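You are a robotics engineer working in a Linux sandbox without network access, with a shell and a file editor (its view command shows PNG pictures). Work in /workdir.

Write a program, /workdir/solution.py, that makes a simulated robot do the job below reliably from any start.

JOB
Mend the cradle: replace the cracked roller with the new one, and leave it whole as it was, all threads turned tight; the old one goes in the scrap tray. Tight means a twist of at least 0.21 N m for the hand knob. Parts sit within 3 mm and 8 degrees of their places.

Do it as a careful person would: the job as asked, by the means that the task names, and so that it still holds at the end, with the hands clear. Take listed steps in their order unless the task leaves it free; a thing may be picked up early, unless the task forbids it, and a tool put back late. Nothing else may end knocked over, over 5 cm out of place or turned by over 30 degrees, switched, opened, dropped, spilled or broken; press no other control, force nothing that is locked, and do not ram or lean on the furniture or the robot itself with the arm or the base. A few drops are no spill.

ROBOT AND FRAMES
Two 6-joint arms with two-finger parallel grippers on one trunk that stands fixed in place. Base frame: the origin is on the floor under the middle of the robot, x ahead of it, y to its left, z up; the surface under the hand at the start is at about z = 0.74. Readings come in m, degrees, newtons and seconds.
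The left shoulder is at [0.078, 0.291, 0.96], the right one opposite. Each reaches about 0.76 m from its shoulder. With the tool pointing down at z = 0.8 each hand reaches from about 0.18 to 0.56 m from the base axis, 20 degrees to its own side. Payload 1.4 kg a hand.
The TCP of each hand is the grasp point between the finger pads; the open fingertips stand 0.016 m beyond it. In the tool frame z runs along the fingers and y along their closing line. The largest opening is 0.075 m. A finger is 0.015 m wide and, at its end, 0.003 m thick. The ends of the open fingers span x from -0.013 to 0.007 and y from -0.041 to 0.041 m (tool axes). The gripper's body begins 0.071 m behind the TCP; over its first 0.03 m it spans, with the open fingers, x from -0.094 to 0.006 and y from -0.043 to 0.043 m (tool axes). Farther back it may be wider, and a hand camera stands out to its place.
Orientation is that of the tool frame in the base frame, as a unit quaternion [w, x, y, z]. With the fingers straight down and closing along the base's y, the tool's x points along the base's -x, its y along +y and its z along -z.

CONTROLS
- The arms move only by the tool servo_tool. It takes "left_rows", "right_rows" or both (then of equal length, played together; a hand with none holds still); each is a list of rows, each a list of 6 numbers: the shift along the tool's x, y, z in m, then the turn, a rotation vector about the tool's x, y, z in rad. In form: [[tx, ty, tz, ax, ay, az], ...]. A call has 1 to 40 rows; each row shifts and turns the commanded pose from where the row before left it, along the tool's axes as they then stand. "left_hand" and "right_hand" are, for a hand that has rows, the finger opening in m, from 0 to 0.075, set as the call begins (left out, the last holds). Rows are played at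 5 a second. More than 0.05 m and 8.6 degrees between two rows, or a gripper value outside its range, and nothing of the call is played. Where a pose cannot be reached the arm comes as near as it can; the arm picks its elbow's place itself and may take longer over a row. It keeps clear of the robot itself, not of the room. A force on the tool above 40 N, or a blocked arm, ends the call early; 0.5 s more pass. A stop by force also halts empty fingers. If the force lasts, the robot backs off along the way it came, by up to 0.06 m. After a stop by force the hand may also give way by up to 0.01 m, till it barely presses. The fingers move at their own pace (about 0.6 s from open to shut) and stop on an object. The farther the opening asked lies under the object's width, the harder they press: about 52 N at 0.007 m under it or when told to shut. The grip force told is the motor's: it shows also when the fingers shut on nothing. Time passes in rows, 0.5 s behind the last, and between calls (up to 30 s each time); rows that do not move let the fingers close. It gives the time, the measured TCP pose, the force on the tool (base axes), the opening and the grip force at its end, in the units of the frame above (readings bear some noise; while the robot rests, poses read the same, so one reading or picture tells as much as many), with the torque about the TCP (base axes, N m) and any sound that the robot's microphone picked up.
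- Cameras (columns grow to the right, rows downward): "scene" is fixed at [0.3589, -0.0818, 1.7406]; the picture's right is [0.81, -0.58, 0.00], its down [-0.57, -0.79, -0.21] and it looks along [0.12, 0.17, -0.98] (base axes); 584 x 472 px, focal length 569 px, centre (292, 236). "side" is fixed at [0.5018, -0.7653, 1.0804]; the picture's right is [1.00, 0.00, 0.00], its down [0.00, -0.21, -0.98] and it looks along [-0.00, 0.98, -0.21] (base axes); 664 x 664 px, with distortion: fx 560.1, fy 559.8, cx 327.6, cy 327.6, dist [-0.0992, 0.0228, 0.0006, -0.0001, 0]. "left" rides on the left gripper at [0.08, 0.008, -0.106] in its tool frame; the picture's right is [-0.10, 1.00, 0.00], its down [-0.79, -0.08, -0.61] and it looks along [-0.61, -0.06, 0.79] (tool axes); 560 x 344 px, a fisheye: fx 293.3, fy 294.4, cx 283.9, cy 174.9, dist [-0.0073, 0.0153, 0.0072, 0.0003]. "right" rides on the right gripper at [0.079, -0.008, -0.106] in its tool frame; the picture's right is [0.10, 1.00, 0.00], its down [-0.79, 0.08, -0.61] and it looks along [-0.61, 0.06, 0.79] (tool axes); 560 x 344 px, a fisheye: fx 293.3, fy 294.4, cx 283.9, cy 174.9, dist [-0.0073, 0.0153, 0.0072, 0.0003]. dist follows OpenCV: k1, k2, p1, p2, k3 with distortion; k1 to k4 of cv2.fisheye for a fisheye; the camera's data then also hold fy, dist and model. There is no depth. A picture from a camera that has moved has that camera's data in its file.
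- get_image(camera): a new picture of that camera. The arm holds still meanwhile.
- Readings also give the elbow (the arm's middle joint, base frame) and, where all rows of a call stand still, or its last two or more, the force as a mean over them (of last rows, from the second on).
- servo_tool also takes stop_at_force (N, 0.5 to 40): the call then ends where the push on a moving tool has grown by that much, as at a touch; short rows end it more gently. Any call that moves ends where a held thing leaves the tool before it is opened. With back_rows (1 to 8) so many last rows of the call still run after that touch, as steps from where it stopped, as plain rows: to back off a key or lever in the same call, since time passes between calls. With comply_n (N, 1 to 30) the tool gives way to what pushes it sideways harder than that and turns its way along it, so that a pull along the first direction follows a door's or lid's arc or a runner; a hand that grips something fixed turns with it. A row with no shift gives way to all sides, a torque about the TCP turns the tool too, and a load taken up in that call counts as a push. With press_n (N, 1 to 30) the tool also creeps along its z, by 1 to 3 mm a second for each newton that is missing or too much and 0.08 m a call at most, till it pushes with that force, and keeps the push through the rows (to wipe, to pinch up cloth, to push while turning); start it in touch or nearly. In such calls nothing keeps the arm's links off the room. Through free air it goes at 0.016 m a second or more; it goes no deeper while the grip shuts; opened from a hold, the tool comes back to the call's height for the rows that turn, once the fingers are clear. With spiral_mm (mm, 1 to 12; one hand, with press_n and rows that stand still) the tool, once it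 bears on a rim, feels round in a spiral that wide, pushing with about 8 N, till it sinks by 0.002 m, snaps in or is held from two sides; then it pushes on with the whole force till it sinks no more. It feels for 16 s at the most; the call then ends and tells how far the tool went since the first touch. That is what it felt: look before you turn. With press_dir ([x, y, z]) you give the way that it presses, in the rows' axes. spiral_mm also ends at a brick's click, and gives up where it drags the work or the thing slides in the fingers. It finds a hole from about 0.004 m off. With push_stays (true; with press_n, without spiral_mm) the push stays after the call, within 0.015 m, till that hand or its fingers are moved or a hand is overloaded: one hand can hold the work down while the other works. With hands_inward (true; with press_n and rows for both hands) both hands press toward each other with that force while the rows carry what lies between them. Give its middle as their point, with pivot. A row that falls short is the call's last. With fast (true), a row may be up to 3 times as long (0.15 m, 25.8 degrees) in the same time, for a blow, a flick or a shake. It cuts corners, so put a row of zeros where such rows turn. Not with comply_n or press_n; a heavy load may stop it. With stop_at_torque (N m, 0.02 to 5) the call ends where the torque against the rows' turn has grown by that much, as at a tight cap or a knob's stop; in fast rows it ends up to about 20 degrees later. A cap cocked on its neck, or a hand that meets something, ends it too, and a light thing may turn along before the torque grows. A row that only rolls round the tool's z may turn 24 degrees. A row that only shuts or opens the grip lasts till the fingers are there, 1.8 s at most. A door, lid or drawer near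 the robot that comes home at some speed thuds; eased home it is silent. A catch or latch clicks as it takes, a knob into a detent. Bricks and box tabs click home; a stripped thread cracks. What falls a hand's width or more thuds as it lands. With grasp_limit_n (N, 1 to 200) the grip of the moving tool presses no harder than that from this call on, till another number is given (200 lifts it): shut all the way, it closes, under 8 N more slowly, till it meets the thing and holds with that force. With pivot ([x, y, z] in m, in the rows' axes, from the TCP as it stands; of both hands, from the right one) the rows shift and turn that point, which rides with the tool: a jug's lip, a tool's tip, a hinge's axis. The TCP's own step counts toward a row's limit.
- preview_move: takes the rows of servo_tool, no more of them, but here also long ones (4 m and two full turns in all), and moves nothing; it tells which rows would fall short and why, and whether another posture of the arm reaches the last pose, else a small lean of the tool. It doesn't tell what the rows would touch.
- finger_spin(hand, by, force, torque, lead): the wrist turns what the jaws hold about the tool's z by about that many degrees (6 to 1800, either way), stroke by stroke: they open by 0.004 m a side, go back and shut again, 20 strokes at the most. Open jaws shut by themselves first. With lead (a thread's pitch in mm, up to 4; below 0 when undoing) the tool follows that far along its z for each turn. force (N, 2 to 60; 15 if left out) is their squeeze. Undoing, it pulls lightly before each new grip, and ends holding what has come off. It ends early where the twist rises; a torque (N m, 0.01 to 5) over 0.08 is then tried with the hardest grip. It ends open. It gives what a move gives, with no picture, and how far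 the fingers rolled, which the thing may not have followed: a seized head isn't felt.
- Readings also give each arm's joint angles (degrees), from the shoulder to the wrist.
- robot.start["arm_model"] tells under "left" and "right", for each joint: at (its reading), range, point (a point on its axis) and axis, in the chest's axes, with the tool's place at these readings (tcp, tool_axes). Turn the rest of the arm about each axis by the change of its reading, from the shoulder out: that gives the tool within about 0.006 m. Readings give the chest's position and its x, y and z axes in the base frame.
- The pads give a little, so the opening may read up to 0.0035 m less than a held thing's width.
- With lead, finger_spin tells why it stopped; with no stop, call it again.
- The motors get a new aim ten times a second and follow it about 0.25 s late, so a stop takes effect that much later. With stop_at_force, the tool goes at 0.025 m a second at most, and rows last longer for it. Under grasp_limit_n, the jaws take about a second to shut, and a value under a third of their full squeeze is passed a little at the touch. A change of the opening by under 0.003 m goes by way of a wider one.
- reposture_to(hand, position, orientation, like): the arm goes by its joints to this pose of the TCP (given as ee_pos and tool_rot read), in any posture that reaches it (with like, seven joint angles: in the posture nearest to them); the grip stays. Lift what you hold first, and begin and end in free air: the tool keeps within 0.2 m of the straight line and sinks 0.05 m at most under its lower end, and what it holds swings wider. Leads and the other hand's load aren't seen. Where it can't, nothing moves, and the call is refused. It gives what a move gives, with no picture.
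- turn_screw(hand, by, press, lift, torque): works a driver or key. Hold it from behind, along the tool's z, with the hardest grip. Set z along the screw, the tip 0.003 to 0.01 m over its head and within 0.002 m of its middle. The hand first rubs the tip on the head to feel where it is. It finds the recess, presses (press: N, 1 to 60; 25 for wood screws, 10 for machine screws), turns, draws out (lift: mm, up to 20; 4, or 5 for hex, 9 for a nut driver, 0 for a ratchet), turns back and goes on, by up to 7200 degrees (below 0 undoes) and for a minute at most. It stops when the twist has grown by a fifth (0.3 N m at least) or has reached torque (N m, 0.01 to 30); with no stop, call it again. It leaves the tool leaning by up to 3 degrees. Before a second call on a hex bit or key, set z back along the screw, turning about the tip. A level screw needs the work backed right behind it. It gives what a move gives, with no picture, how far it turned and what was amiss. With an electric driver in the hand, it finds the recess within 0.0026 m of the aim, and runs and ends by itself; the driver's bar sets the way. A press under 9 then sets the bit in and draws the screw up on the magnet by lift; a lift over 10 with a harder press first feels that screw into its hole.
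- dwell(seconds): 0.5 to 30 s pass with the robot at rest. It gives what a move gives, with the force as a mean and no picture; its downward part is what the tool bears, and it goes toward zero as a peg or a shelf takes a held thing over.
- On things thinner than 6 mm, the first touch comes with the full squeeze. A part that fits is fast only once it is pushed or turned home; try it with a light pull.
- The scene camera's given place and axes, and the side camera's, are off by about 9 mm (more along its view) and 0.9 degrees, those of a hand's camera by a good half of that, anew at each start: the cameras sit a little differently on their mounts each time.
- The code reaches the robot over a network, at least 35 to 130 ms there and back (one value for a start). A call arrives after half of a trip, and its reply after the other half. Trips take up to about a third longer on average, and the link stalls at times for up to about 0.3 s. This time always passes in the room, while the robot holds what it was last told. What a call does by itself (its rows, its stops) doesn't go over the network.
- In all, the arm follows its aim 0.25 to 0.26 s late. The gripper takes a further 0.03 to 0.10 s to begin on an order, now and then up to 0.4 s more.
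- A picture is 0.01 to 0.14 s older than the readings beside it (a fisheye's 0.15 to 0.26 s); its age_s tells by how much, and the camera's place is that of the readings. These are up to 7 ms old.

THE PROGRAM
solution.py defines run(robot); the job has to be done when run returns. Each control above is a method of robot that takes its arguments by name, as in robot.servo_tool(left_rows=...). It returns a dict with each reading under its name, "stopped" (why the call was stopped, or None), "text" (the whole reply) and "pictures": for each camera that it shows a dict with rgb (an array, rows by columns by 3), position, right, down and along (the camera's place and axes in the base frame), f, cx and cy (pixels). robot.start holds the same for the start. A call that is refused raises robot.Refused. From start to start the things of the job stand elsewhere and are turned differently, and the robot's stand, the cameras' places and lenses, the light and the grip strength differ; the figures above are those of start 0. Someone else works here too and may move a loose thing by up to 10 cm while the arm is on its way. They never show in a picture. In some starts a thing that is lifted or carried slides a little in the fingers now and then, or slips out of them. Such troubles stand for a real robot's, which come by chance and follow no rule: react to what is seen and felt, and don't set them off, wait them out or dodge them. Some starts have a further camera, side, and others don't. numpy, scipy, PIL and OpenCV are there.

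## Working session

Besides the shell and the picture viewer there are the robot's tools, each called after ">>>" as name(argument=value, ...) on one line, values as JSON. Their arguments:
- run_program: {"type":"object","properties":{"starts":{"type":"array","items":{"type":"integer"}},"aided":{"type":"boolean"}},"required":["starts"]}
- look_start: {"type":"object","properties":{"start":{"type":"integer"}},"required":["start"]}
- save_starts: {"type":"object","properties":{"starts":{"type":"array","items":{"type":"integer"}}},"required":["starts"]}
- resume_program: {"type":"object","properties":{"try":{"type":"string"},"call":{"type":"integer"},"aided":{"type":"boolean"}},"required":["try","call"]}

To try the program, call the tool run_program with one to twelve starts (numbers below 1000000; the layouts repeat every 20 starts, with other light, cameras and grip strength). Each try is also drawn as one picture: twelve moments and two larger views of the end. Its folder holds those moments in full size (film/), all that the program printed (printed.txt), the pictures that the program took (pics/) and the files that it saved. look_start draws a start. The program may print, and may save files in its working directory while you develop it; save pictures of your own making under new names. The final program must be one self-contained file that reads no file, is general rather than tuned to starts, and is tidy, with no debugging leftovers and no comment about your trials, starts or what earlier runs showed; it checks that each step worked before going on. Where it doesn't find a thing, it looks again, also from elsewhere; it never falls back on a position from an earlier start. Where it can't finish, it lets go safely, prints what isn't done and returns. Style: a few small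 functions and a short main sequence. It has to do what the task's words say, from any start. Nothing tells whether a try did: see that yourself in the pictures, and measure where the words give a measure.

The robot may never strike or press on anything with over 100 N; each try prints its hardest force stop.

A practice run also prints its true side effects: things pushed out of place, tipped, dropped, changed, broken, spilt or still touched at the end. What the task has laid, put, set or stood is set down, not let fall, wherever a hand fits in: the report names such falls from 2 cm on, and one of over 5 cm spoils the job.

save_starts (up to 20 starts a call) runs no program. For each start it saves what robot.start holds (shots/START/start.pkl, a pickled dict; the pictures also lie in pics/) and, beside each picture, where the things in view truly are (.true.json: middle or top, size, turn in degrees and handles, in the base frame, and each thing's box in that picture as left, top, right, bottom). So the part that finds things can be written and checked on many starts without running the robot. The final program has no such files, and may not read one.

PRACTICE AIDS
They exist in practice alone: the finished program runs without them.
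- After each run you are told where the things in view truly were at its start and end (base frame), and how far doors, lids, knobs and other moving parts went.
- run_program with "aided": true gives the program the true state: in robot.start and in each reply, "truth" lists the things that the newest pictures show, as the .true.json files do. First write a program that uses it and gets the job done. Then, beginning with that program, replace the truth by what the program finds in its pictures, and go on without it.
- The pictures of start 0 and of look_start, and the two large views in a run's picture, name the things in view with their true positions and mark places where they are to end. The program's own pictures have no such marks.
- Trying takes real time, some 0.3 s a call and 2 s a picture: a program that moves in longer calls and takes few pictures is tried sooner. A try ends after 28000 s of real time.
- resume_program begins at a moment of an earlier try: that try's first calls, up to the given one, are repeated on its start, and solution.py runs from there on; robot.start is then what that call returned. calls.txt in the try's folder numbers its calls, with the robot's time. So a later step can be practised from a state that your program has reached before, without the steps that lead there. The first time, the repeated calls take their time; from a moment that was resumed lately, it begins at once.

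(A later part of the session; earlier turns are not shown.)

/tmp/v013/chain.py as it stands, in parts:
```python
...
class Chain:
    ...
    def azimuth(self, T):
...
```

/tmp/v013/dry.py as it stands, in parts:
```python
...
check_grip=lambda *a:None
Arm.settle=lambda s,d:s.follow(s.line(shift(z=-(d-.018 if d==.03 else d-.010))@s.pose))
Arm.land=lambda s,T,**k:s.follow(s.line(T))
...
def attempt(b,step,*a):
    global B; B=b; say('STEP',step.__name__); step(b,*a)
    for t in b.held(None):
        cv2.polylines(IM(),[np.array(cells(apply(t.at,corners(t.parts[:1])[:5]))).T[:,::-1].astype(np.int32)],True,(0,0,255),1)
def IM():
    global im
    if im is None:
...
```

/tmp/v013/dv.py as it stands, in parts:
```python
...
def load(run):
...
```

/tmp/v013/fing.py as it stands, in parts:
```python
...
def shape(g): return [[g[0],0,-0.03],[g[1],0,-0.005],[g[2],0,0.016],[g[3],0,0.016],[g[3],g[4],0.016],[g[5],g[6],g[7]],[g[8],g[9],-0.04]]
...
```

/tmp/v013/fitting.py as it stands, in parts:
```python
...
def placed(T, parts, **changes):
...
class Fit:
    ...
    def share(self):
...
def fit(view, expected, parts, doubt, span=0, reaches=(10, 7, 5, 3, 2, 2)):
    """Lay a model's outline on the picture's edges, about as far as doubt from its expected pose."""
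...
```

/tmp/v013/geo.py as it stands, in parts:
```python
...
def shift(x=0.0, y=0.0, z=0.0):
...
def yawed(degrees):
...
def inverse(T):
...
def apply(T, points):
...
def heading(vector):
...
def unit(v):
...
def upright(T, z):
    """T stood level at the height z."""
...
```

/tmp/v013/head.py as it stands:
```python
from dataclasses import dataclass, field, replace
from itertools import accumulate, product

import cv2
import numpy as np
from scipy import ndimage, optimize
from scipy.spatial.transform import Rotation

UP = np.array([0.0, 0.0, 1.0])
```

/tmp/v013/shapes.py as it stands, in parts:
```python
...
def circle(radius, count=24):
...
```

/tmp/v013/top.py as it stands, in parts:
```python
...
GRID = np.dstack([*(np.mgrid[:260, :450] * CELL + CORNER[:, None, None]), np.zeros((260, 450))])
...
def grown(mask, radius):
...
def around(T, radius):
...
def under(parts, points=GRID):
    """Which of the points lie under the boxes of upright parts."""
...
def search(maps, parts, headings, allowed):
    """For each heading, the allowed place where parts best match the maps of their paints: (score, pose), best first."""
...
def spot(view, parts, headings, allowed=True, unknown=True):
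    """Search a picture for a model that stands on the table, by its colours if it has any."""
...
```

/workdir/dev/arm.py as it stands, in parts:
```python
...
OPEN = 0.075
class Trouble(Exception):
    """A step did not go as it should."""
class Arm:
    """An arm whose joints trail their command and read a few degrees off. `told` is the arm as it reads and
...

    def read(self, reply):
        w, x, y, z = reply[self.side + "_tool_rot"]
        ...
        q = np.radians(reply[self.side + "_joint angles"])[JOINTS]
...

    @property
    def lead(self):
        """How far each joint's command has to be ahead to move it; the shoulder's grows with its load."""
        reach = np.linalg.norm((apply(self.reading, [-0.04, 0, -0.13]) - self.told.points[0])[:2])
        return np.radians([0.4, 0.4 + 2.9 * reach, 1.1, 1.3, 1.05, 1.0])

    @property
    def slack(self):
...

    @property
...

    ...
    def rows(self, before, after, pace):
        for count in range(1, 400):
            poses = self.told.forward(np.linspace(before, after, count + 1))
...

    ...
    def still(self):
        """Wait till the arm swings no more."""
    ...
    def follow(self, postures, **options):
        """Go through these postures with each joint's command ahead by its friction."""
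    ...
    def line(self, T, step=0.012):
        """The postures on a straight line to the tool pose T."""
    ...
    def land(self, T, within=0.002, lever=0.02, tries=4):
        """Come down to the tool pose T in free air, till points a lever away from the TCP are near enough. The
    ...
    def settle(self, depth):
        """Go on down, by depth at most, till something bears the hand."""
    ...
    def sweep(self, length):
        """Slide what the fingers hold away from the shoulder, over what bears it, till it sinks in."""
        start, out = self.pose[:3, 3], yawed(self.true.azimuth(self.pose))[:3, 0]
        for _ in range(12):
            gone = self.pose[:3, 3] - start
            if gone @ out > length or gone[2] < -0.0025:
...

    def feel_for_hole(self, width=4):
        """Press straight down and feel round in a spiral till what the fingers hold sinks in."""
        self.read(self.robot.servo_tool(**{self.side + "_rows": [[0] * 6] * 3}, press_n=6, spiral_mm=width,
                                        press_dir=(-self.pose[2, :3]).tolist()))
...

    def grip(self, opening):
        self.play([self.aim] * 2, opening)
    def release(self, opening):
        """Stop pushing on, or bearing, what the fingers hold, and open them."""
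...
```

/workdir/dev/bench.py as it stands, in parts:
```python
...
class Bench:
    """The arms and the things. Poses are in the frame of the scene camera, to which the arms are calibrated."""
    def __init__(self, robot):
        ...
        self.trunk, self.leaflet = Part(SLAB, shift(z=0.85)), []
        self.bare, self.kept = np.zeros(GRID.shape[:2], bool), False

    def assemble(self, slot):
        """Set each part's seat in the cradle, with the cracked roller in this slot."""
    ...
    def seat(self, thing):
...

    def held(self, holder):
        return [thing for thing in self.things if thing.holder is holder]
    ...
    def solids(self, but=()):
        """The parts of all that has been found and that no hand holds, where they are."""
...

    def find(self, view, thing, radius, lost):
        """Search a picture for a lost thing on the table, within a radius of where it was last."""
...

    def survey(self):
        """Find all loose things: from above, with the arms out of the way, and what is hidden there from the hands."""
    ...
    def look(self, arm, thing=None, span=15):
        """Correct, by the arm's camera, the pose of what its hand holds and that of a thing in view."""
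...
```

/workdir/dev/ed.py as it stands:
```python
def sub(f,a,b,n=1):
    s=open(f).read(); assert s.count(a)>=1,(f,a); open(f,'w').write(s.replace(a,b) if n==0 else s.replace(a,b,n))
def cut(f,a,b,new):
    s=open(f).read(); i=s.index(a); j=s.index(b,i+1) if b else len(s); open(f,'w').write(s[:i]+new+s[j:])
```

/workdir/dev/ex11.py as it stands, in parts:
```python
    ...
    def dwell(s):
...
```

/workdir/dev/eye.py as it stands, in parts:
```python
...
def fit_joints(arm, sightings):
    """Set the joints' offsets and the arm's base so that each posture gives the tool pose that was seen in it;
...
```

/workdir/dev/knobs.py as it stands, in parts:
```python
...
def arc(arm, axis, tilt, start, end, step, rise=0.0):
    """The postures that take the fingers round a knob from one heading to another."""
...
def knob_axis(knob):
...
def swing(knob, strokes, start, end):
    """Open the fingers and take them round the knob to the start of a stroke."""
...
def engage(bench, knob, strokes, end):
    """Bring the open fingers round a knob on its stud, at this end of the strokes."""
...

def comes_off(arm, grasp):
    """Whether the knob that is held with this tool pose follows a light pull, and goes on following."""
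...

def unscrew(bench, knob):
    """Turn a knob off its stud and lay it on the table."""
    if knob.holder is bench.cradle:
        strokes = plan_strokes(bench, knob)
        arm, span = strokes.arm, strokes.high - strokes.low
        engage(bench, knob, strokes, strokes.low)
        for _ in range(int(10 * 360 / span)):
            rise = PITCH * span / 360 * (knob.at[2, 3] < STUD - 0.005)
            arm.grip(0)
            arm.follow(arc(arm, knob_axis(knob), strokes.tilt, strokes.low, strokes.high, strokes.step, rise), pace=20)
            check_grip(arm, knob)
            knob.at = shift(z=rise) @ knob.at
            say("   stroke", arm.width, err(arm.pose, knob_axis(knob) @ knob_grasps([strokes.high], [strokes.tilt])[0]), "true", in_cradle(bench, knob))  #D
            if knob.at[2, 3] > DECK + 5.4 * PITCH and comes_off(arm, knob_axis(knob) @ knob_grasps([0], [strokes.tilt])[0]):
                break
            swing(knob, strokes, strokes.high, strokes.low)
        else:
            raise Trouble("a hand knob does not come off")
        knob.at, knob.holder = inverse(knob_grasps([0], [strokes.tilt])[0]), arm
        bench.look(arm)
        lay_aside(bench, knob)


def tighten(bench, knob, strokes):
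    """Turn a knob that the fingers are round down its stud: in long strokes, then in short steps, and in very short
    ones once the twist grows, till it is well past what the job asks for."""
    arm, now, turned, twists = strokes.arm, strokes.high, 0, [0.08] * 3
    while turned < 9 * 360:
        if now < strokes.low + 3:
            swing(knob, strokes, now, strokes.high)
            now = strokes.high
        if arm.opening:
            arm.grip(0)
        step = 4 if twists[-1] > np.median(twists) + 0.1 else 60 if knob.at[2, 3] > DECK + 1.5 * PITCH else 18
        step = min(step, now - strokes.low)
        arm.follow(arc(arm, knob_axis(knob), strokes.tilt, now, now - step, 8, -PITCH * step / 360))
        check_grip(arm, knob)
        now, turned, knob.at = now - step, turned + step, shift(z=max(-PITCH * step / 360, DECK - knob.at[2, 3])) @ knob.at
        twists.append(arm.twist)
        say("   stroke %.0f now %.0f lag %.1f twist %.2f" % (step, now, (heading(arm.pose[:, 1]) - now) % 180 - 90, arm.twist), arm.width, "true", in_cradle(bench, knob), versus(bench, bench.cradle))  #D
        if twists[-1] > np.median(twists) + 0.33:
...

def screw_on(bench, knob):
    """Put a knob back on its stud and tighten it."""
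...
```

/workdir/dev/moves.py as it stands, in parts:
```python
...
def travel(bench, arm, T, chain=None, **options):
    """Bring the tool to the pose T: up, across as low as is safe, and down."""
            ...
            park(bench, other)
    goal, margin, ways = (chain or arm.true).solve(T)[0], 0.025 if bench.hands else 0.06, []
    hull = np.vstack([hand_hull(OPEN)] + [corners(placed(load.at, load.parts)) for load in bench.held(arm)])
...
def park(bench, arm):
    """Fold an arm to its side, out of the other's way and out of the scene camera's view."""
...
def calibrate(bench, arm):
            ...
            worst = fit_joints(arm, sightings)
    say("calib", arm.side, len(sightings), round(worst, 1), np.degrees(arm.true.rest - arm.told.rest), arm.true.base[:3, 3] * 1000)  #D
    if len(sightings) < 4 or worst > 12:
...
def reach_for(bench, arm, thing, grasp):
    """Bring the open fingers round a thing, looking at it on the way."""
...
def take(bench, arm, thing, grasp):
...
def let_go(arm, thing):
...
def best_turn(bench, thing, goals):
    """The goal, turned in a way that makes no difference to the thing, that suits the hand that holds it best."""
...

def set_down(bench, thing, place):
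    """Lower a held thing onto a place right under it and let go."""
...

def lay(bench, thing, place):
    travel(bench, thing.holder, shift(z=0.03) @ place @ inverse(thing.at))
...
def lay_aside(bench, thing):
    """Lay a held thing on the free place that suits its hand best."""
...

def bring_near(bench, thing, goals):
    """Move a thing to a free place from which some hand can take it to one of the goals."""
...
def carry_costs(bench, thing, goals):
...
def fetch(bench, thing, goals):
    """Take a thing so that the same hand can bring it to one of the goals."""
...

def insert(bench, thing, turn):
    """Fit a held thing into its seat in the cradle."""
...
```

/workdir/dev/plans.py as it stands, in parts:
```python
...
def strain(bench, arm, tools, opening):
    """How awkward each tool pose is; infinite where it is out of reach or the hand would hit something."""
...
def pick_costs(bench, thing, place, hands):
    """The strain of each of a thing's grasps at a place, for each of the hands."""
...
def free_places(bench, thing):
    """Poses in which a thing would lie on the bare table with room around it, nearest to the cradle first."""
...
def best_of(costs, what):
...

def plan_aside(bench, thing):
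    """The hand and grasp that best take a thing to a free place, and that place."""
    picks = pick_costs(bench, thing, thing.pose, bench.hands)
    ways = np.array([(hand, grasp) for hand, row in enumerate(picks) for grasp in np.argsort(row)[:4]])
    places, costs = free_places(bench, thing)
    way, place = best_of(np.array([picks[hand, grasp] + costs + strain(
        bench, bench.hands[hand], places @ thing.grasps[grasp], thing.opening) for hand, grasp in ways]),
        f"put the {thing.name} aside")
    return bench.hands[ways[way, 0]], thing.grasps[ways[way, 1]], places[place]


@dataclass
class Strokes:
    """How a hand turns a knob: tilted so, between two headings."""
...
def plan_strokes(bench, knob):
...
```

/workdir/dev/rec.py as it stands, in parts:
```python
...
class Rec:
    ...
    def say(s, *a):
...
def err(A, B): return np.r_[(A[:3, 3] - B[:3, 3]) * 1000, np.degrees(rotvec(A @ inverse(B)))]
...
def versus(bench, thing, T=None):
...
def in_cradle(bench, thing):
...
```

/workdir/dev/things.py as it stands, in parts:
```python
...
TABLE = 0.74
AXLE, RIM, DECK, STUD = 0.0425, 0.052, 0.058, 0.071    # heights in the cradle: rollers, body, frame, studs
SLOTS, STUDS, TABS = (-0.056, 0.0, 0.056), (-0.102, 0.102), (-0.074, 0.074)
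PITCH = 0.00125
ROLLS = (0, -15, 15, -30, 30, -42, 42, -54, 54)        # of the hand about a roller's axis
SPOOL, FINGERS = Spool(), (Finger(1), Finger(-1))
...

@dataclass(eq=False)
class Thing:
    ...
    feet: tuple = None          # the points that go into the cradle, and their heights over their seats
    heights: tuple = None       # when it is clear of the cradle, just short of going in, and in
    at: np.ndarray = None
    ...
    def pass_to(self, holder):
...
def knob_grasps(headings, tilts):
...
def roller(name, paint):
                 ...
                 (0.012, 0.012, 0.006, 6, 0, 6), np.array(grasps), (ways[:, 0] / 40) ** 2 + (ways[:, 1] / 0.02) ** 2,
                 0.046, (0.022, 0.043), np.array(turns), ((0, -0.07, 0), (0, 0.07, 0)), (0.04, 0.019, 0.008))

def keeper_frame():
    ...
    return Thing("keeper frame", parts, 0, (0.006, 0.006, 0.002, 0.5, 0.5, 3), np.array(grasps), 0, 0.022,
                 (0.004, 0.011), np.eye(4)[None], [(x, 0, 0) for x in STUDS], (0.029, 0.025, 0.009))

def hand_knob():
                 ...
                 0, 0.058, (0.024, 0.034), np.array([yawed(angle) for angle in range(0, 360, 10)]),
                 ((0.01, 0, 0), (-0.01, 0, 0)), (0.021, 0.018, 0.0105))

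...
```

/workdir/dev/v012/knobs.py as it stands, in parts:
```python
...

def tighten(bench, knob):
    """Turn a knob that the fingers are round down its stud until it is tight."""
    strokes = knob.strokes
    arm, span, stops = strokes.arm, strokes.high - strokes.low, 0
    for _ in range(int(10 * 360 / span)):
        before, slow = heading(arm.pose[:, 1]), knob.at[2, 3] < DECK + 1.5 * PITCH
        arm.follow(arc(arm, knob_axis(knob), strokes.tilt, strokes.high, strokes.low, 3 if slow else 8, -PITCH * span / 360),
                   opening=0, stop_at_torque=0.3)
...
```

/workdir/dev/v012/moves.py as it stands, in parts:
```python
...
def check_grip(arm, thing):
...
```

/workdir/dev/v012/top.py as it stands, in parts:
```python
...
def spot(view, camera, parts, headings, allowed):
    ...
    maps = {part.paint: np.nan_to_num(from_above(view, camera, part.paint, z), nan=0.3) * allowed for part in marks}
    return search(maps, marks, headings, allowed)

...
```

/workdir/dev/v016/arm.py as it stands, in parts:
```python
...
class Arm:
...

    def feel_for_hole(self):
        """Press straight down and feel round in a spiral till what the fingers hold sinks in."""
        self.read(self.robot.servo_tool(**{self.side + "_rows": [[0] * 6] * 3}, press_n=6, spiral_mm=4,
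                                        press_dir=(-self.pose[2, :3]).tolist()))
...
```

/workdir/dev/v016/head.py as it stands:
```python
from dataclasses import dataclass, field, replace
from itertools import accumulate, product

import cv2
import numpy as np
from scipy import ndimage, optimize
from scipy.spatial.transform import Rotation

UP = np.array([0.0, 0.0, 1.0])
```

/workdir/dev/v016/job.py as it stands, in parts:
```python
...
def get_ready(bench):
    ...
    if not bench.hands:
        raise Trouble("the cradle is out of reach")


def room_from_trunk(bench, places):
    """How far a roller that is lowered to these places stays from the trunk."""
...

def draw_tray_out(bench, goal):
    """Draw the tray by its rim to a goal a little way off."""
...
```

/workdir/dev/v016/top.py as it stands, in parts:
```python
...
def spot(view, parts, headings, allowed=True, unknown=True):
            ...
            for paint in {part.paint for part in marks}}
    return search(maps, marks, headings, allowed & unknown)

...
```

```bash
cd /workdir/dev; python - <<'E'
import pickle,numpy as np,re
for s in (0,1,2,3,7,8,9,11,12,13,14,17):
    L=pickle.load(open(f'/workdir/runs/016_start{s}/log.pkl','rb'))
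    seen={}
    for i,(n,kw,r) in enumerate(L):
        for t in r.get('truth',[]):
            if t['name'] in('scrap tray','cracked roller','roller cradle'): seen.setdefault(t['name'],[]).append(t)
    a,b=seen['scrap tray'][0],seen['scrap tray'][-1]; o=seen['cracked roller'][-1]; c0,c1=seen['roller cradle'][0],seen['roller cradle'][-1]
    y=np.radians(b['yaw']); d=np.array(o['centre'])-b['centre']
    print(s,'tray',a['centre'][:2],a['yaw'],'moved',((np.array(b['centre'])-a['centre'])*1000).round()[:2],b['yaw']-a['yaw'],'old in tray',(np.array([d[0]*np.cos(y)+d[1]*np.sin(y),-d[0]*np.sin(y)+d[1]*np.cos(y),o['centre'][2]-.74])*1000).round(),o['yaw']-b['yaw'],'cradle moved',((np.array(c1['centre'])-c0['centre'])*1000).round()[:2],c1['yaw']-c0['yaw'])
print(b, o)
E
```

```text
0 tray [0.322, 0.246] -60.0 moved [0. 0.] 0.0 old in tray [236.  41.  42.] 32.0 cradle moved [0. 0.] 0.0
1 tray [0.264, 0.291] -84.0 moved [0. 0.] 0.0 old in tray [ 0. 13. 28.] 180.0 cradle moved [ 0. -1.] 0.0
2 tray [0.301, 0.195] -51.0 moved [0. 0.] 0.0 old in tray [274. -39.  42.] 50.0 cradle moved [0. 0.] 0.0
3 tray [0.23, 0.396] -67.0 moved [24.  7.] -1.0 old in tray [ 4. 16. 28.] 1.0 cradle moved [0. 0.] 0.0
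7 tray [0.46, 0.079] -108.0 moved [0. 1.] 0.0 old in tray [-26.  10.  28.] 0.0 cradle moved [-1.  0.] 0.0
8 tray [0.26, 0.225] -39.0 moved [0. 0.] 0.0 old in tray [13.  0. 28.] 180.0 cradle moved [0. 0.] 0.0
9 tray [0.269, 0.165] -51.0 moved [0. 0.] 0.0 old in tray [232. 115.  42.] 27.0 cradle moved [0. 0.] 0.0
11 tray [0.275, 0.192] -23.0 moved [0. 0.] 0.0 old in tray [278. -62.  60.] 11.0 cradle moved [0. 0.] 0.0
12 tray [0.258, 0.178] -55.0 moved [ 0. -1.] -1.0 old in tray [13.  3. 28.] 1.0 cradle moved [1. 1.] 0.0
13 tray [0.3, 0.205] -31.0 moved [0. 0.] 0.0 old in tray [ 266. -146.   42.] -55.0 cradle moved [-58. -92.] -48.0
14 tray [0.331, -0.029] -73.0 moved [0. 0.] 0.0 old in tray [-4.  5. 28.] 0.0 cradle moved [1. 0.] 0.0
17 tray [0.193, 0.196] -74.0 moved [29.  9.] 0.0 old in tray [ 2. 21. 33.] -3.0 cradle moved [0. 0.] 0.0
{'name': 'scrap tray', 'centre': [0.222, 0.205, 0.757], 'size': [0.11, 0.19, 0.035], 'yaw': -74.0, 'tilt': 0, 'foot_top_z': [0.74, 0.775]} {'name': 'cracked roller', 'centre': [0.243, 0.209, 0.773], 'size': [0.048, 0.148, 0.048], 'yaw': -77.0, 'tilt': 34, 'foot_top_z': [0.733, 0.812]}
```

```bash
cd /workdir/dev; mkdir -p v019; cp *.py v019/ 2>/dev/null; python - <<'E'
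from ed import *
sub('head.py','from dataclasses import','from contextlib import suppress\nfrom dataclasses import')
sub('head.py','accumulate, product','accumulate, combinations, product')
# arm
sub('arm.py','''        for count in range(1, 400):''','''        """Tool steps from one posture to another, slow enough for the shoulder and the elbow not to swing."""
        for count in range(1 + int(abs(after - before)[:3].max() / np.radians(4.5)), 400):''')
sub('arm.py','''    def grip(self, opening):''','''    def pull(self, least=0.0):
        """Whether what the fingers hold follows a light pull, from no lower than a height, and goes on following.
        If it does not, the pull is eased."""
        self.still()
        start = shift(z=max(least - self.pose[2, 3], 0)) @ self.pose
        for height, enough in ((0.008, 0.0025), (0.015, 0.008), (0.026, 0.016)):
            self.follow(self.line(shift(z=height) @ start, 0.004))
            self.still()
            say("   pull %.1f" % ((self.pose[2, 3] - start[2, 3]) * 1000))  #D
            if self.pose[2, 3] < start[2, 3] + enough:
                self.follow(self.line(start, 0.004))
                return False
        return True

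    def grip(self, opening):''')
sub('arm.py','for _ in range(12):\n            gone','for _ in range(11):\n            gone')
sub('arm.py','''    def feel_for_hole(self, width=4):''','''    def feel_for_hole(self):''')
sub('arm.py','spiral_mm=width','spiral_mm=4')
# things
sub('things.py','PITCH = 0.00125\n','PITCH, THREAD = 0.00125, 0.007                          # of the studs; the length that a knob runs on\n')
sub('things.py','''    @property
    def pose(self):
        return self.at if self.holder is None''','''    @property
    def on_table(self):
        return self.pose[2, 3] < TABLE + self.height + 0.012

    @property
    def pose(self):
        return self.at if self.holder is None''')
# bench
sub('bench.py','''    def held(self, holder):''','''    def fitted(self, thing):
        """Note that a thing has gone into its seat or, a knob, onto the start of its thread."""
        thing.at, thing.holder = shift(z=THREAD * (thing in self.knobs)) @ self.seats[thing], self.cradle

    def held(self, holder):''')
cut('bench.py','    def find(self','    def survey','''    def levels(self, thing, lost):
        """Where a lost thing may lie: its height, the cells for its middle, and the cells that show nothing else like it."""
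        unknown = ~grown(under(self.solids(lost + [self.frame, self.tray])), 0.006)
        yield thing.height, unknown, unknown
        if thing.at is not None and thing in self.seats and self.cradle not in lost:
            alike = [part for part in self.solids(lost) if part.paint == thing.parts[0].paint != "any"]
            yield RIM + 0.005, under(placed(self.cradle.at, self.cradle.parts)), ~under(alike)

    def find(self, view, thing, radius, lost):
        """Search a picture for a lost thing, within a radius of where it was last."""
        near, headings, matches = True, np.arange(0, 180, 6), []
        if thing.at is not None:
            near, headings = around(thing.at, radius), heading(thing.at[:, 0]) + headings - 90
        elif thing is self.cradle:
            self.assemble(max(range(3), key=lambda slot: self.assemble(slot) or spot(view, self.model(thing), headings)[0][0]))
        for height, allowed, unknown in self.levels(thing, lost):
            model = placed(shift(z=height), self.model(thing))
            for score, place in spot(view, model, headings[:1] if thing in self.knobs else headings, near & allowed, unknown)[:4]:
                if score > 0.15:
                    found = fit(view, place, model, (0.006, 0.006, 0, 0, 0, 4), reaches=(6, 4, 3, 2, 2))
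                    matches.append((score + found.share(), found.pose @ shift(z=height)))
        score, place = max(matches, key=lambda match: match[0], default=(0, None))
        say("   find", thing.name, radius, "%.2f" % score, *([] if place is None else ["z %.0f" % (place[2, 3] * 1000 - 740), versus(self, thing, place)]))  #D
        if score > 0.95:
            thing.at = place
            lost.remove(thing)

''')
sub('top.py','return search(maps, marks, headings, allowed & unknown)','return search(maps, marks, headings, allowed)')
sub('bench.py','''        self.bare, self.kept = np.zeros(GRID.shape[:2], bool), False''','''        self.bare, self.kept, self.tray_first = np.zeros(GRID.shape[:2], bool), False, None''')
# plans
cut('plans.py','def plan_aside','@dataclass','''def plan_aside(bench, thing):
    """The hand and grasp that best take a thing to a free place, and that place."""
    picks, (places, costs) = pick_costs(bench, thing, thing.pose, bench.hands), free_places(bench, thing)
    ways = np.full((*picks.shape, len(places)), np.inf)
    for hand, grasp in zip(*np.unravel_index(np.argsort(picks, axis=None)[:48], picks.shape)):
        worth = picks[hand, grasp] + costs < ways.min(initial=np.inf)
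        ways[hand, grasp, worth] = picks[hand, grasp] + costs[worth] + strain(
            bench, bench.hands[hand], places[worth] @ thing.grasps[grasp], thing.opening)
    hand, grasp, place = best_of(ways, f"put the {thing.name} aside")
    return bench.hands[hand], thing.grasps[grasp], places[place]


''')
# moves
sub('moves.py','0.025 if bench.hands else 0.06','0.03 if bench.hands else 0.06')
sub('moves.py','''    say("calib", arm.side''','''    if worst > 6 and len(sightings) > 4:
        worst = fit_joints(arm, min(combinations(sightings, len(sightings) - 1), key=lambda some: fit_joints(arm, some)))
    say("calib", arm.side''')
cut('moves.py','def set_down','def lay(','''def set_down(bench, thing, *places):
    """Lower a held thing onto a place right under it or, if it comes to rest too high there, onto the next. Let go,
    and see that it stays."""
    arm = thing.holder
    for place in places:
        arm.land(shift(z=0.012) @ place @ inverse(thing.at), within=0.004, tries=2)
        arm.settle(0.03)
        check_grip(arm, thing)
        height = thing.pose[2, 3] - place[2, 3]
        if height < 0.003:
            break
    if height > 0.015:
        raise Trouble(f"something is in the way under the {thing.name}")
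    thing.at, thing.holder = upright(thing.pose, place[2, 3]), None
    let_go(arm, thing)
    say("   laid", thing.name, "dz %.1f" % (height * 1000), versus(bench, thing))  #D
    bench.look(arm, thing, span=24)


''')
sub('moves.py','''def bring_near(''','''def clear_away(bench, thing):
    """Lift a thing off the cradle, if that is where it lies, and lay it on the table."""
    if not thing.on_table:
        arm, grasp, _ = plan_aside(bench, thing)
        take(bench, arm, thing, grasp)
        lay_aside(bench, thing)


def bring_near(''')
cut('moves.py','def insert(',None,'''def hover(bench, thing, turn):
    """Bring a held thing, by sight, to just short of going into its seat."""
    arm, (clear, mouth), lever = thing.holder, thing.heights, np.linalg.norm(thing.feet[0])

    def over_seat(height):
        return shift(z=height) @ bench.seat(thing) @ turn @ inverse(thing.at)

    travel(bench, arm, over_seat(clear + 0.02))
    for height, within, span in ((clear + 0.008, 0.003, 30), (clear, 0.002, 15), (mouth, 0.001, 15)):
        bench.look(arm, bench.cradle, span)
        arm.land(over_seat(height), within, lever, tries=6)
    say("   above", err(thing.pose, bench.seat(thing) @ turn), "true", in_cradle(bench, thing))  #D


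def insert(bench, thing, turn):
    """Fit a held roller or frame into its seat in the cradle."""
    arm = thing.holder
    for _ in range(5):
        hover(bench, thing, turn)
        for lower in (lambda: arm.settle(0.03), arm.feel_for_hole):
            lower()
            bench.look(arm, bench.cradle)
            heights = (apply(thing.pose, thing.feet) - apply(bench.seat(thing) @ turn, thing.feet))[:, 2]
            say("   down", heights * 1000, "true", in_cradle(bench, thing))  #D
            if heights.max() < 0.008:
                return
        arm.rise(0.025)
    raise Trouble(f"the {thing.name} does not go into its place")
''')
sub('things.py','(0.04, 0.019, 0.008)','(0.04, 0.019)')
sub('things.py','(0.029, 0.025, 0.009)','(0.029, 0.025)')
sub('things.py','(0.021, 0.018, 0.0105)','(0.021, 0.018)')
sub('things.py','# when it is clear of the cradle, just short of going in, and in','# when it is clear of the cradle, and just short of going in')
# knobs
cut('knobs.py','def comes_off','def tighten','''def unscrew(bench, knob):
    """Turn a knob off its stud and lay it on the table."""
    if knob.holder is not bench.cradle:
        return clear_away(bench, knob)
    strokes = plan_strokes(bench, knob)
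    arm, span, grasp = strokes.arm, strokes.high - strokes.low, knob_grasps([0], [strokes.tilt])[0]
    engage(bench, knob, strokes, strokes.low)
    for _ in range(int(10 * 360 / span)):
        rise = PITCH * span / 360 * (knob.at[2, 3] < DECK + THREAD)
        arm.grip(0)
        arm.follow(arc(arm, knob_axis(knob), strokes.tilt, strokes.low, strokes.high, strokes.step, rise), pace=20)
        check_grip(arm, knob)
        knob.at = shift(z=rise) @ knob.at
        say("   stroke", arm.width, err(arm.pose, knob_axis(knob) @ knob_grasps([strokes.high], [strokes.tilt])[0]), "true", in_cradle(bench, knob))  #D
        if knob.at[2, 3] > DECK + THREAD - PITCH / 4 and arm.pull((knob_axis(knob) @ grasp)[2, 3]):
            knob.at, knob.holder = inverse(grasp), arm
            bench.look(arm)
            return lay_aside(bench, knob)
        swing(knob, strokes, strokes.high, strokes.low)
    raise Trouble("a hand knob does not come off")


def short_of_thread(bench, knob):
    """Where the held knob is seen to be from the start of its thread; None if it is there. How far it is from
    the camera is the least sure."""
    arm = knob.holder
    bench.look(arm, bench.cradle)
    miss, ray = (knob.pose - bench.seat(knob))[:3, 3] - THREAD * UP, unit((knob.pose - arm.pose @ inverse(arm.mount))[:3, 3])
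    say("   down", miss * 1000, "perp %.1f" % (np.linalg.norm(np.cross(miss, ray)) * 1000), "true", in_cradle(bench, knob))  #D
    return miss if np.linalg.norm(np.cross(miss, ray)) > 0.002 or abs(miss[2]) > 0.004 else None


def start_thread(bench, knob):
    """Set a knob down just short of its stud's middle, slide it on, and turn it till it holds against a light pull."""
    if knob.holder is bench.cradle:
        return
    strokes = plan_strokes(bench, knob)
    arm, grasps = strokes.arm, knob_grasps(range(0, 360, 15), [strokes.tilt])
    take(bench, arm, knob, grasps[best_of(strain(bench, arm, knob.pose @ grasps, knob.opening), "reach the hand knob")])
    outward = arm.true.azimuth(bench.seat(knob))
    start = np.clip(outward, strokes.low + 30, strokes.high)
    for aside in (0, 0, 0.0012, -0.0012):
        hover(bench, knob, yawed(outward - heading(bench.cradle.at[:, 0])) @ shift(-0.003, aside)
              @ yawed(start - outward + 90 - heading(inverse(knob.at)[:, 1])))
        arm.settle(0.023)
        miss = short_of_thread(bench, knob)
        if miss is not None:
            arm.sweep(0.007 - miss @ yawed(outward)[:3, 0])
            arm.settle(0.006)
            say("   swept", "true", in_cradle(bench, knob))  #D
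        axis = shift(*bench.seat(knob)[:3, 3] + THREAD * UP)
        arm.follow(arc(arm, axis, strokes.tilt, start, strokes.low, 8, -0.002))
        say("   turned", "true", in_cradle(bench, knob))  #D
        if not arm.pull((axis @ grasps[0])[2, 3]):
            bench.fitted(knob)
            return let_go(arm, knob)
    raise Trouble("a hand knob does not go onto its stud")


''')
cut('knobs.py','def screw_on',None,'')
sub('knobs.py','''def tighten(bench, knob, strokes):
    """Turn a knob that the fingers are round down its stud: in long strokes, then in short steps, and in very short
    ones once the twist grows, till it is well past what the job asks for."""
    arm, now, turned, twists = strokes.arm, strokes.high, 0, [0.08] * 3
''','''def tighten(bench, knob):
    """Turn a knob down its stud: in long strokes, then in short steps, and in very short ones once the twist grows,
    till it is well past what the job asks for."""
    strokes = plan_strokes(bench, knob)
    arm, now, turned, twists = strokes.arm, strokes.high, 0, [0.08] * 3
    engage(bench, knob, strokes, now)
''')
s=open('knobs.py').read().rstrip()+'\n'; open('knobs.py','w').write(s)
# job
sub('job.py','''        raise Trouble("the cradle is out of reach")
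''','''        raise Trouble("the cradle is out of reach")
    bench.tray_first = bench.tray.at
''')
cut('job.py','def draw_tray_out',None,'''def draw_tray_out(bench):
    """If the tray stands under the trunk, draw it a little way out by its rim."""
    tray, first = bench.tray, bench.tray_first
    way = (apply(first, [0, 0.043 * np.sign(first[0, 1]), 0]) - tray.at[:3, 3]) * [1, 1, 0]
    if room_from_trunk(bench, tray.at) < 0.012 and 0.015 < np.linalg.norm(way) < 0.05:
        hand, grasp = best_of(pick_costs(bench, tray, tray.at, bench.hands), "reach the scrap tray")
        arm = bench.hands[hand]
        reach_for(bench, arm, tray, tray.grasps[grasp])
        arm.grip(0.01)
        arm.follow(arm.line(shift(*way) @ arm.pose, 0.005))
        tray.at = shift(*way) @ tray.at
        let_go(arm, tray)
        bench.survey()


def lay_out(bench):
    """Keep a place free for the frame. If the new roller can only be had by an awkward grasp, lay it where it can
    be taken well."""
    clear_away(bench, bench.new)
    bench.kept = grown(under(placed(plan_aside(bench, bench.frame)[2], bench.frame.parts)), 0.02)
    goals = shift(z=0.02) @ bench.seat(bench.new)[None]
    say("   direct %.1f" % carry_costs(bench, bench.new, goals).min())  #D
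    if carry_costs(bench, bench.new, goals).min() > 5:
        bring_near(bench, bench.new, goals)


def in_tray(bench):
    old = inverse(bench.tray.at) @ bench.old.pose
    return (abs(old[:2, 3]) < 0.04).all() and abs(old[1, 1]) > 0.8


def scrap_old_roller(bench):
    old = bench.old
    if in_tray(bench):
        return
    spots = np.array([shift(x, y, old.height + 0.004) for x, y in [(0, 0), *circle(0.011, 4)]])
    room = room_from_trunk(bench, bench.tray.at @ spots)
    goals = spots[room >= min(0.025, room.max())]
    fetch(bench, old, bench.tray.at @ goals)
    index, turn = best_turn(bench, old, bench.tray.at @ goals)
    travel(bench, old.holder, shift(z=0.06) @ bench.tray.at @ goals[index] @ old.turns[turn] @ inverse(old.at))
    bench.look(old.holder, bench.tray, span=45)
    set_down(bench, old, *(bench.tray.at @ spot @ old.turns[turn] for spot in (goals[index], spots[0])))
    if not in_tray(bench):
        raise Trouble("the cracked roller is not in the tray")


def put_back(bench, thing):
    """Fit the new roller or the frame into the cradle."""
    fetch(bench, thing, bench.seat(thing)[None])
    arm = thing.holder
    insert(bench, thing, thing.turns[best_turn(bench, thing, bench.seat(thing)[None])[1]])
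    bench.fitted(thing)
    let_go(arm, thing)
    say("   put", in_cradle(bench, thing))  #D


def look_over(bench):
    """With the hands clear, see that the cradle is whole and that the cracked roller still lies in the tray."""
    bench.survey()
    if not in_tray(bench):
        scrap_old_roller(bench)
        bench.survey()


def free_hand(bench, arm):
    """Get a hand empty and clear. What has slipped out is lost; what does not follow a pull sits in the cradle."""
    for load in bench.held(arm):
        if not load.width[0] < arm.width < load.width[1]:
            load.pass_to(None)
        elif not arm.pull():
            bench.fitted(load)
    if not bench.held(arm) and arm.opening < 0.02:
        arm.release(min(OPEN, arm.width + 0.014))
    arm.rise(0.03)
    for load in bench.held(arm):
        lay_aside(bench, load)


def attempt(bench, step, *arguments, tries=5):
    """Do a step; after trouble, free the hands, look at the table anew and do it again. Tells whether it got done."""
    for count in range(tries):
        try:
            say("STEP", step.__name__)  #D
            if count:
                for arm in bench.arms:
                    if not arm.parked:
                        free_hand(bench, arm)
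                bench.survey()
            step(bench, *arguments)
            return True
        except (Trouble, bench.robot.Refused) as trouble:
            say("TROUBLE", trouble)  #D
            print("Trouble:", trouble)
    return False


def give_up(bench):
    """Put down what the hands hold, if need be where they are, and get them clear."""
    for arm in bench.arms:
        if not arm.parked:
            with suppress(Trouble, bench.robot.Refused):
                free_hand(bench, arm)
            with suppress(Trouble, bench.robot.Refused):
                for load in bench.held(arm):
                    arm.settle(0.3)
                    load.pass_to(None)
                    let_go(arm, load)
                park(bench, arm)


def job(robot):
    bench = Bench(robot)
    first, second = bench.knobs
    steps = {"find the cradle and its parts": (get_ready,),
             "make the scrap tray ready": (draw_tray_out,),
             "lay the new roller ready": (lay_out,),
             "unscrew the first knob": (unscrew, first),
             "unscrew the second knob": (unscrew, second),
             "lift the frame off": (clear_away, bench.frame),
             "lay the cracked roller in the scrap tray": (scrap_old_roller,),
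             "put the new roller in": (put_back, bench.new),
             "put the frame back": (put_back, bench.frame),
             "set the second knob on": (start_thread, second),
             "set the first knob on": (start_thread, first),
             "tighten the first knob": (tighten, first),
             "tighten the second knob": (tighten, second),
             "look the work over": (look_over,)}
    for done, step in enumerate(steps.values()):
        if not attempt(bench, *step):
            give_up(bench)
            print("Not done:", "; ".join(list(steps)[done:]))
            return
    print("The cradle is mended.")
''')
E
./mk.sh; python lint.py u; cat fake.py | head -50
```

```text
unused ['field', 'glob', 'os', 'run']
# kinematic stand-in for syntax checks
import pickle,sys,json,glob,numpy as np
exec(open('/workdir/solution.py').read())
class Fake:
    class Refused(Exception): pass
    def __init__(s,i):
        s.start=pickle.load(open(f'/workdir/shots/{i}/start.pkl','rb')); s.r=dict(s.start); s.ch={k:Chain(s.start,k) for k in('left','right')}
        T={}
        for f in glob.glob(f'/workdir/shots/{i}/pics/*.true.json'):
            d=json.load(open(f)); d=d['things'] if isinstance(d,dict) else d
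            for t in d: T[(t['name'],str(t.get('centre')))]=t
        s.r['truth']=s.start['truth']=list(T.values()); s.q={k:c.rest.copy() for k,c in s.ch.items()}; s.T={k:c.tool.copy() for k,c in s.ch.items()}; s.r['stopped']=None
    def servo_tool(s,**kw):
        for k in s.ch:
            rows=kw.get(k+'_rows')
            if rows:
                assert len(rows)<=40
                for r in rows:
                    m=3 if kw.get('fast') else 1
                    assert np.linalg.norm(r[:3])<.05*m and np.linalg.norm(r[3:])<.15*m,r
                    s.T[k]=s.T[k]@pose(r[:3],r[3:]); c,ok=s.ch[k].solve(s.T[k],s.q[k],beyond=.1); assert ok
                    s.q[k]=np.clip(s.q[k],c-np.radians([.4,2,1,1.5,1,1]),c+np.radians([.5,1.6,1.2,1.2,1.1,1]))
                T=s.ch[k].forward(s.q[k]); x,y,z,w=Rotation.from_matrix(T[:3,:3]).as_quat()
                s.r={**s.r,k+'_ee_pos':T[:3,3].tolist(),k+'_tool_rot':[w,x,y,z],k+'_joint angles':np.degrees(np.insert(s.q[k],2,0)).tolist(),'time_s':s.r['time_s']+.2*len(rows)+.6,'pictures':{}}
        return s.r
    def get_image(s,camera): return {'pictures':{camera:s.start['pictures'][camera]}}
if __name__=='__main__':
    import os; os.chdir('/tmp'); run(Fake(int(sys.argv[1]))); print(open('notes.txt').read())
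```

```bash
cd /workdir/dev; grep -h "tight " ../runs/016_*/notes.txt | cut -c1-150; python - <<'E'
from ed import *
sub('head.py','dataclass, field, replace','dataclass, replace')
sub('fake.py',"s.r['stopped']=None","s.r['stopped']=None; s.r['text']=''")
sub('fake.py',"    def get_image","    def dwell(s,**k): return s.r\n    def get_image")
cut('dry.py','Arm.settle=','def attempt','''Arm.settle=lambda s,d:s.follow(s.line(shift(z=-.012)@s.pose))
Arm.land=lambda s,T,*a,**k:s.follow(s.line(T))
Arm.pull=lambda a,h=0:bool(sys._getframe(1).f_code.co_name=='unscrew')
tighten=lambda b,k:None
def insert(b,t,turn,*a):
    hover(b,t,turn); t.holder.land(b.seat(t)@turn@inverse(t.at))
''')
sub('dry.py',"(0,0,255),1)\ndef IM","(0,0,255),1)\n    return True\ndef IM")
E
./mk.sh; time python dry.py s 9 17 12 2>&1 | cut -c1-600
```

```text
[491 1062s]    tight 2190 [0.07 0.09 0.08 0.08 0.05 0.02 0.03 0.12 0.33 0.38 0.37 0.51] 0.06 true [0.3 0.4 0. ] yaw 29 tilt 0
[754 1630s]    tight 2232.0 [0.05 0.1  0.11 0.06 0.09 0.04 0.07 0.09 0.1  0.11 0.16 0.44] 0.09 true [-0.3 -0.4  0. ] yaw 69 tilt 0
[753 1508s]    tight 2666 [0.08 0.03 0.1  0.08 0.06 0.07 0.18 0.17 0.26 0.26 0.38 0.42] 0.06 true [ 0.3 -0.   0. ] yaw 5 tilt 0
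[987 1950s]    tight 2186.0 [0.09 0.11 0.11 0.09 0.12 0.1  0.05 0.08 0.13 0.32 0.39 0.47] 0.08 true [-0.3  0.   0. ] yaw 4 tilt 0
[517 1001s]    tight 2204.0 [0.05 0.09 0.08 0.05 0.06 0.08 0.1  0.04 0.09 0.31 0.35 0.41] 0.06 true [ 0.6 -0.1  0. ] yaw 10 tilt 0
[699 1344s]    tight 2118 [0.05 0.05 0.07 0.08 0.01 0.03 0.08 0.06 0.26 0.33 0.39 0.47] 0.06 true [0.2 0.7 0. ] yaw 49 tilt 0
[488 1044s]    tight 2276 [0.08 0.05 0.05 0.07 0.08 0.07 0.07 0.03 0.1  0.32 0.35 0.42] 0.06 true [-0.5  0.3  0. ] yaw 20 tilt 0
[675 1422s]    tight 2190.0 [0.05 0.1  0.07 0.05 0.08 0.07 0.05 0.07 0.3  0.37 0.4  0.48] 0.07 true [-0.3  0.8  0. ] yaw -19 tilt 0
[653 1307s]    tight 2190 [0.1  0.07 0.08 0.04 0.11 0.06 0.05 0.06 0.19 0.26 0.33 0.42] 0.08 true [-0.2 -0.6  0. ] yaw -76 tilt 0
[421 837s]    tight 2198 [0.07 0.09 0.07 0.08 0.08 0.08 0.18 0.21 0.29 0.31 0.39 0.47] 0.07 true [0.3 0.  0. ] yaw -43 tilt 0
[567 1157s]    tight 2180 [0.02 0.11 0.06 0.08 0.06 0.07 0.2  0.21 0.31 0.4  0.41 0.49] 0.08 true [-0.3 -0.   0. ] yaw -38 tilt 0
[521 1091s]    tight 2268 [ 0.06  0.05  0.04  0.04  0.04 -0.01  0.04  0.06  0.06  0.05  0.15  0.4 ] 0.06 true [-0.5 -0.3  0. ] yaw -66 tilt 0
The cradle is mended.
9 18s put F aside 5.2; direct 4.3; turn K 6.5; S right 35 0.0 60.0; put K aside 2.3; turn K 0.0; S left 0 -125.0 55.0; put K aside 0.8; put F aside 5.2; put F aside 4.7; carry cracked R  1.3; put cracked R there 0.1; carry new R  4.8; put new R there 0.9; carry F  1.1; put F there 0.5; turn K 0.0; S left 0 -125.0 55.0; reach K 0.1; turn K 6.5; S right 35 0.0 60.0; reach K 1.4;
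The cradle is mended.
17 17s reach scrap tray 0.0; put F aside 4.8; direct 1.9; turn K 2.1; S right 30 -40.0 80.0; put K aside 2.4; turn K 0.2; S right 5 -65.0 115.0; put K aside 0.8; put F aside 4.8; put F aside 3.8; carry cracked R  4.1; put cracked R there 0.4; carry new R  2.2; put new R there 0.9; carry F  2.1; put F there 1.1; turn K 0.2; S right 5 -65.0 115.0; reach K 0.3; turn K 2.1; S right 30 -40.0 80.0; reach K 1.2;
The cradle is mended.
12 20s put F aside 2.4; direct 7.3; reach new R 5.8; bring new R nearer 4.0; turn K 6.1; S left 35 -60.0 0.0; put K aside 2.6; turn K 0.0; S left 0 -125.0 55.0; put K aside 0.6; put F aside 2.4; put F aside 2.0; carry cracked R  1.8; put cracked R there 0.0; carry new R  1.9; put new R there 1.0; carry F  0.7; put F there 0.4; turn K 0.0; S left 0 -125.0 55.0; reach K 0.1; turn K 6.1; S left 35 -60.0 0.0; reach K 1.4;
real	0m56.416s
user	0m57.688s
sys	0m0.744s
```

```bash
cd /workdir/dev; python - <<'E'
from ed import *
sub('knobs.py','DECK + 1.5 * PITCH','DECK + PITCH')
E
cat > ev.py <<'E'
# python ev.py <run number>: outcome of aided runs from the last truth
import pickle,sys,glob,re,numpy as np
np.set_printoptions(precision=0,suppress=True,linewidth=200)
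for d in sorted(glob.glob(f'/workdir/runs/{sys.argv[1]}_start*'),key=lambda d:int(d.split('start')[1])):
    try: N=open(d+'/notes.txt').read().split('\n')
    except: print(d,'no notes'); continue
    tr=[re.sub(r' \d+s\] TROUBLE','',x)[:75] for x in N if 'TROUBLE' in x]
    print(d.split('start')[1],N[-2].split(']')[0],open(d+'/printed.txt').read().strip().split('\n')[-1][:70],'| sweeps',sum('swept' in x for x in N),'sets',sum('turned' in x for x in N),'spirals',sum(' spiral' in x and 'STOP' not in x for x in N),'hovers',sum('above' in x for x in N))
    for t in tr[:int(sys.argv[2]) if len(sys.argv)>2 else 4]: print('      ',t)
E
./mk.sh
```

```text
(no output)
```

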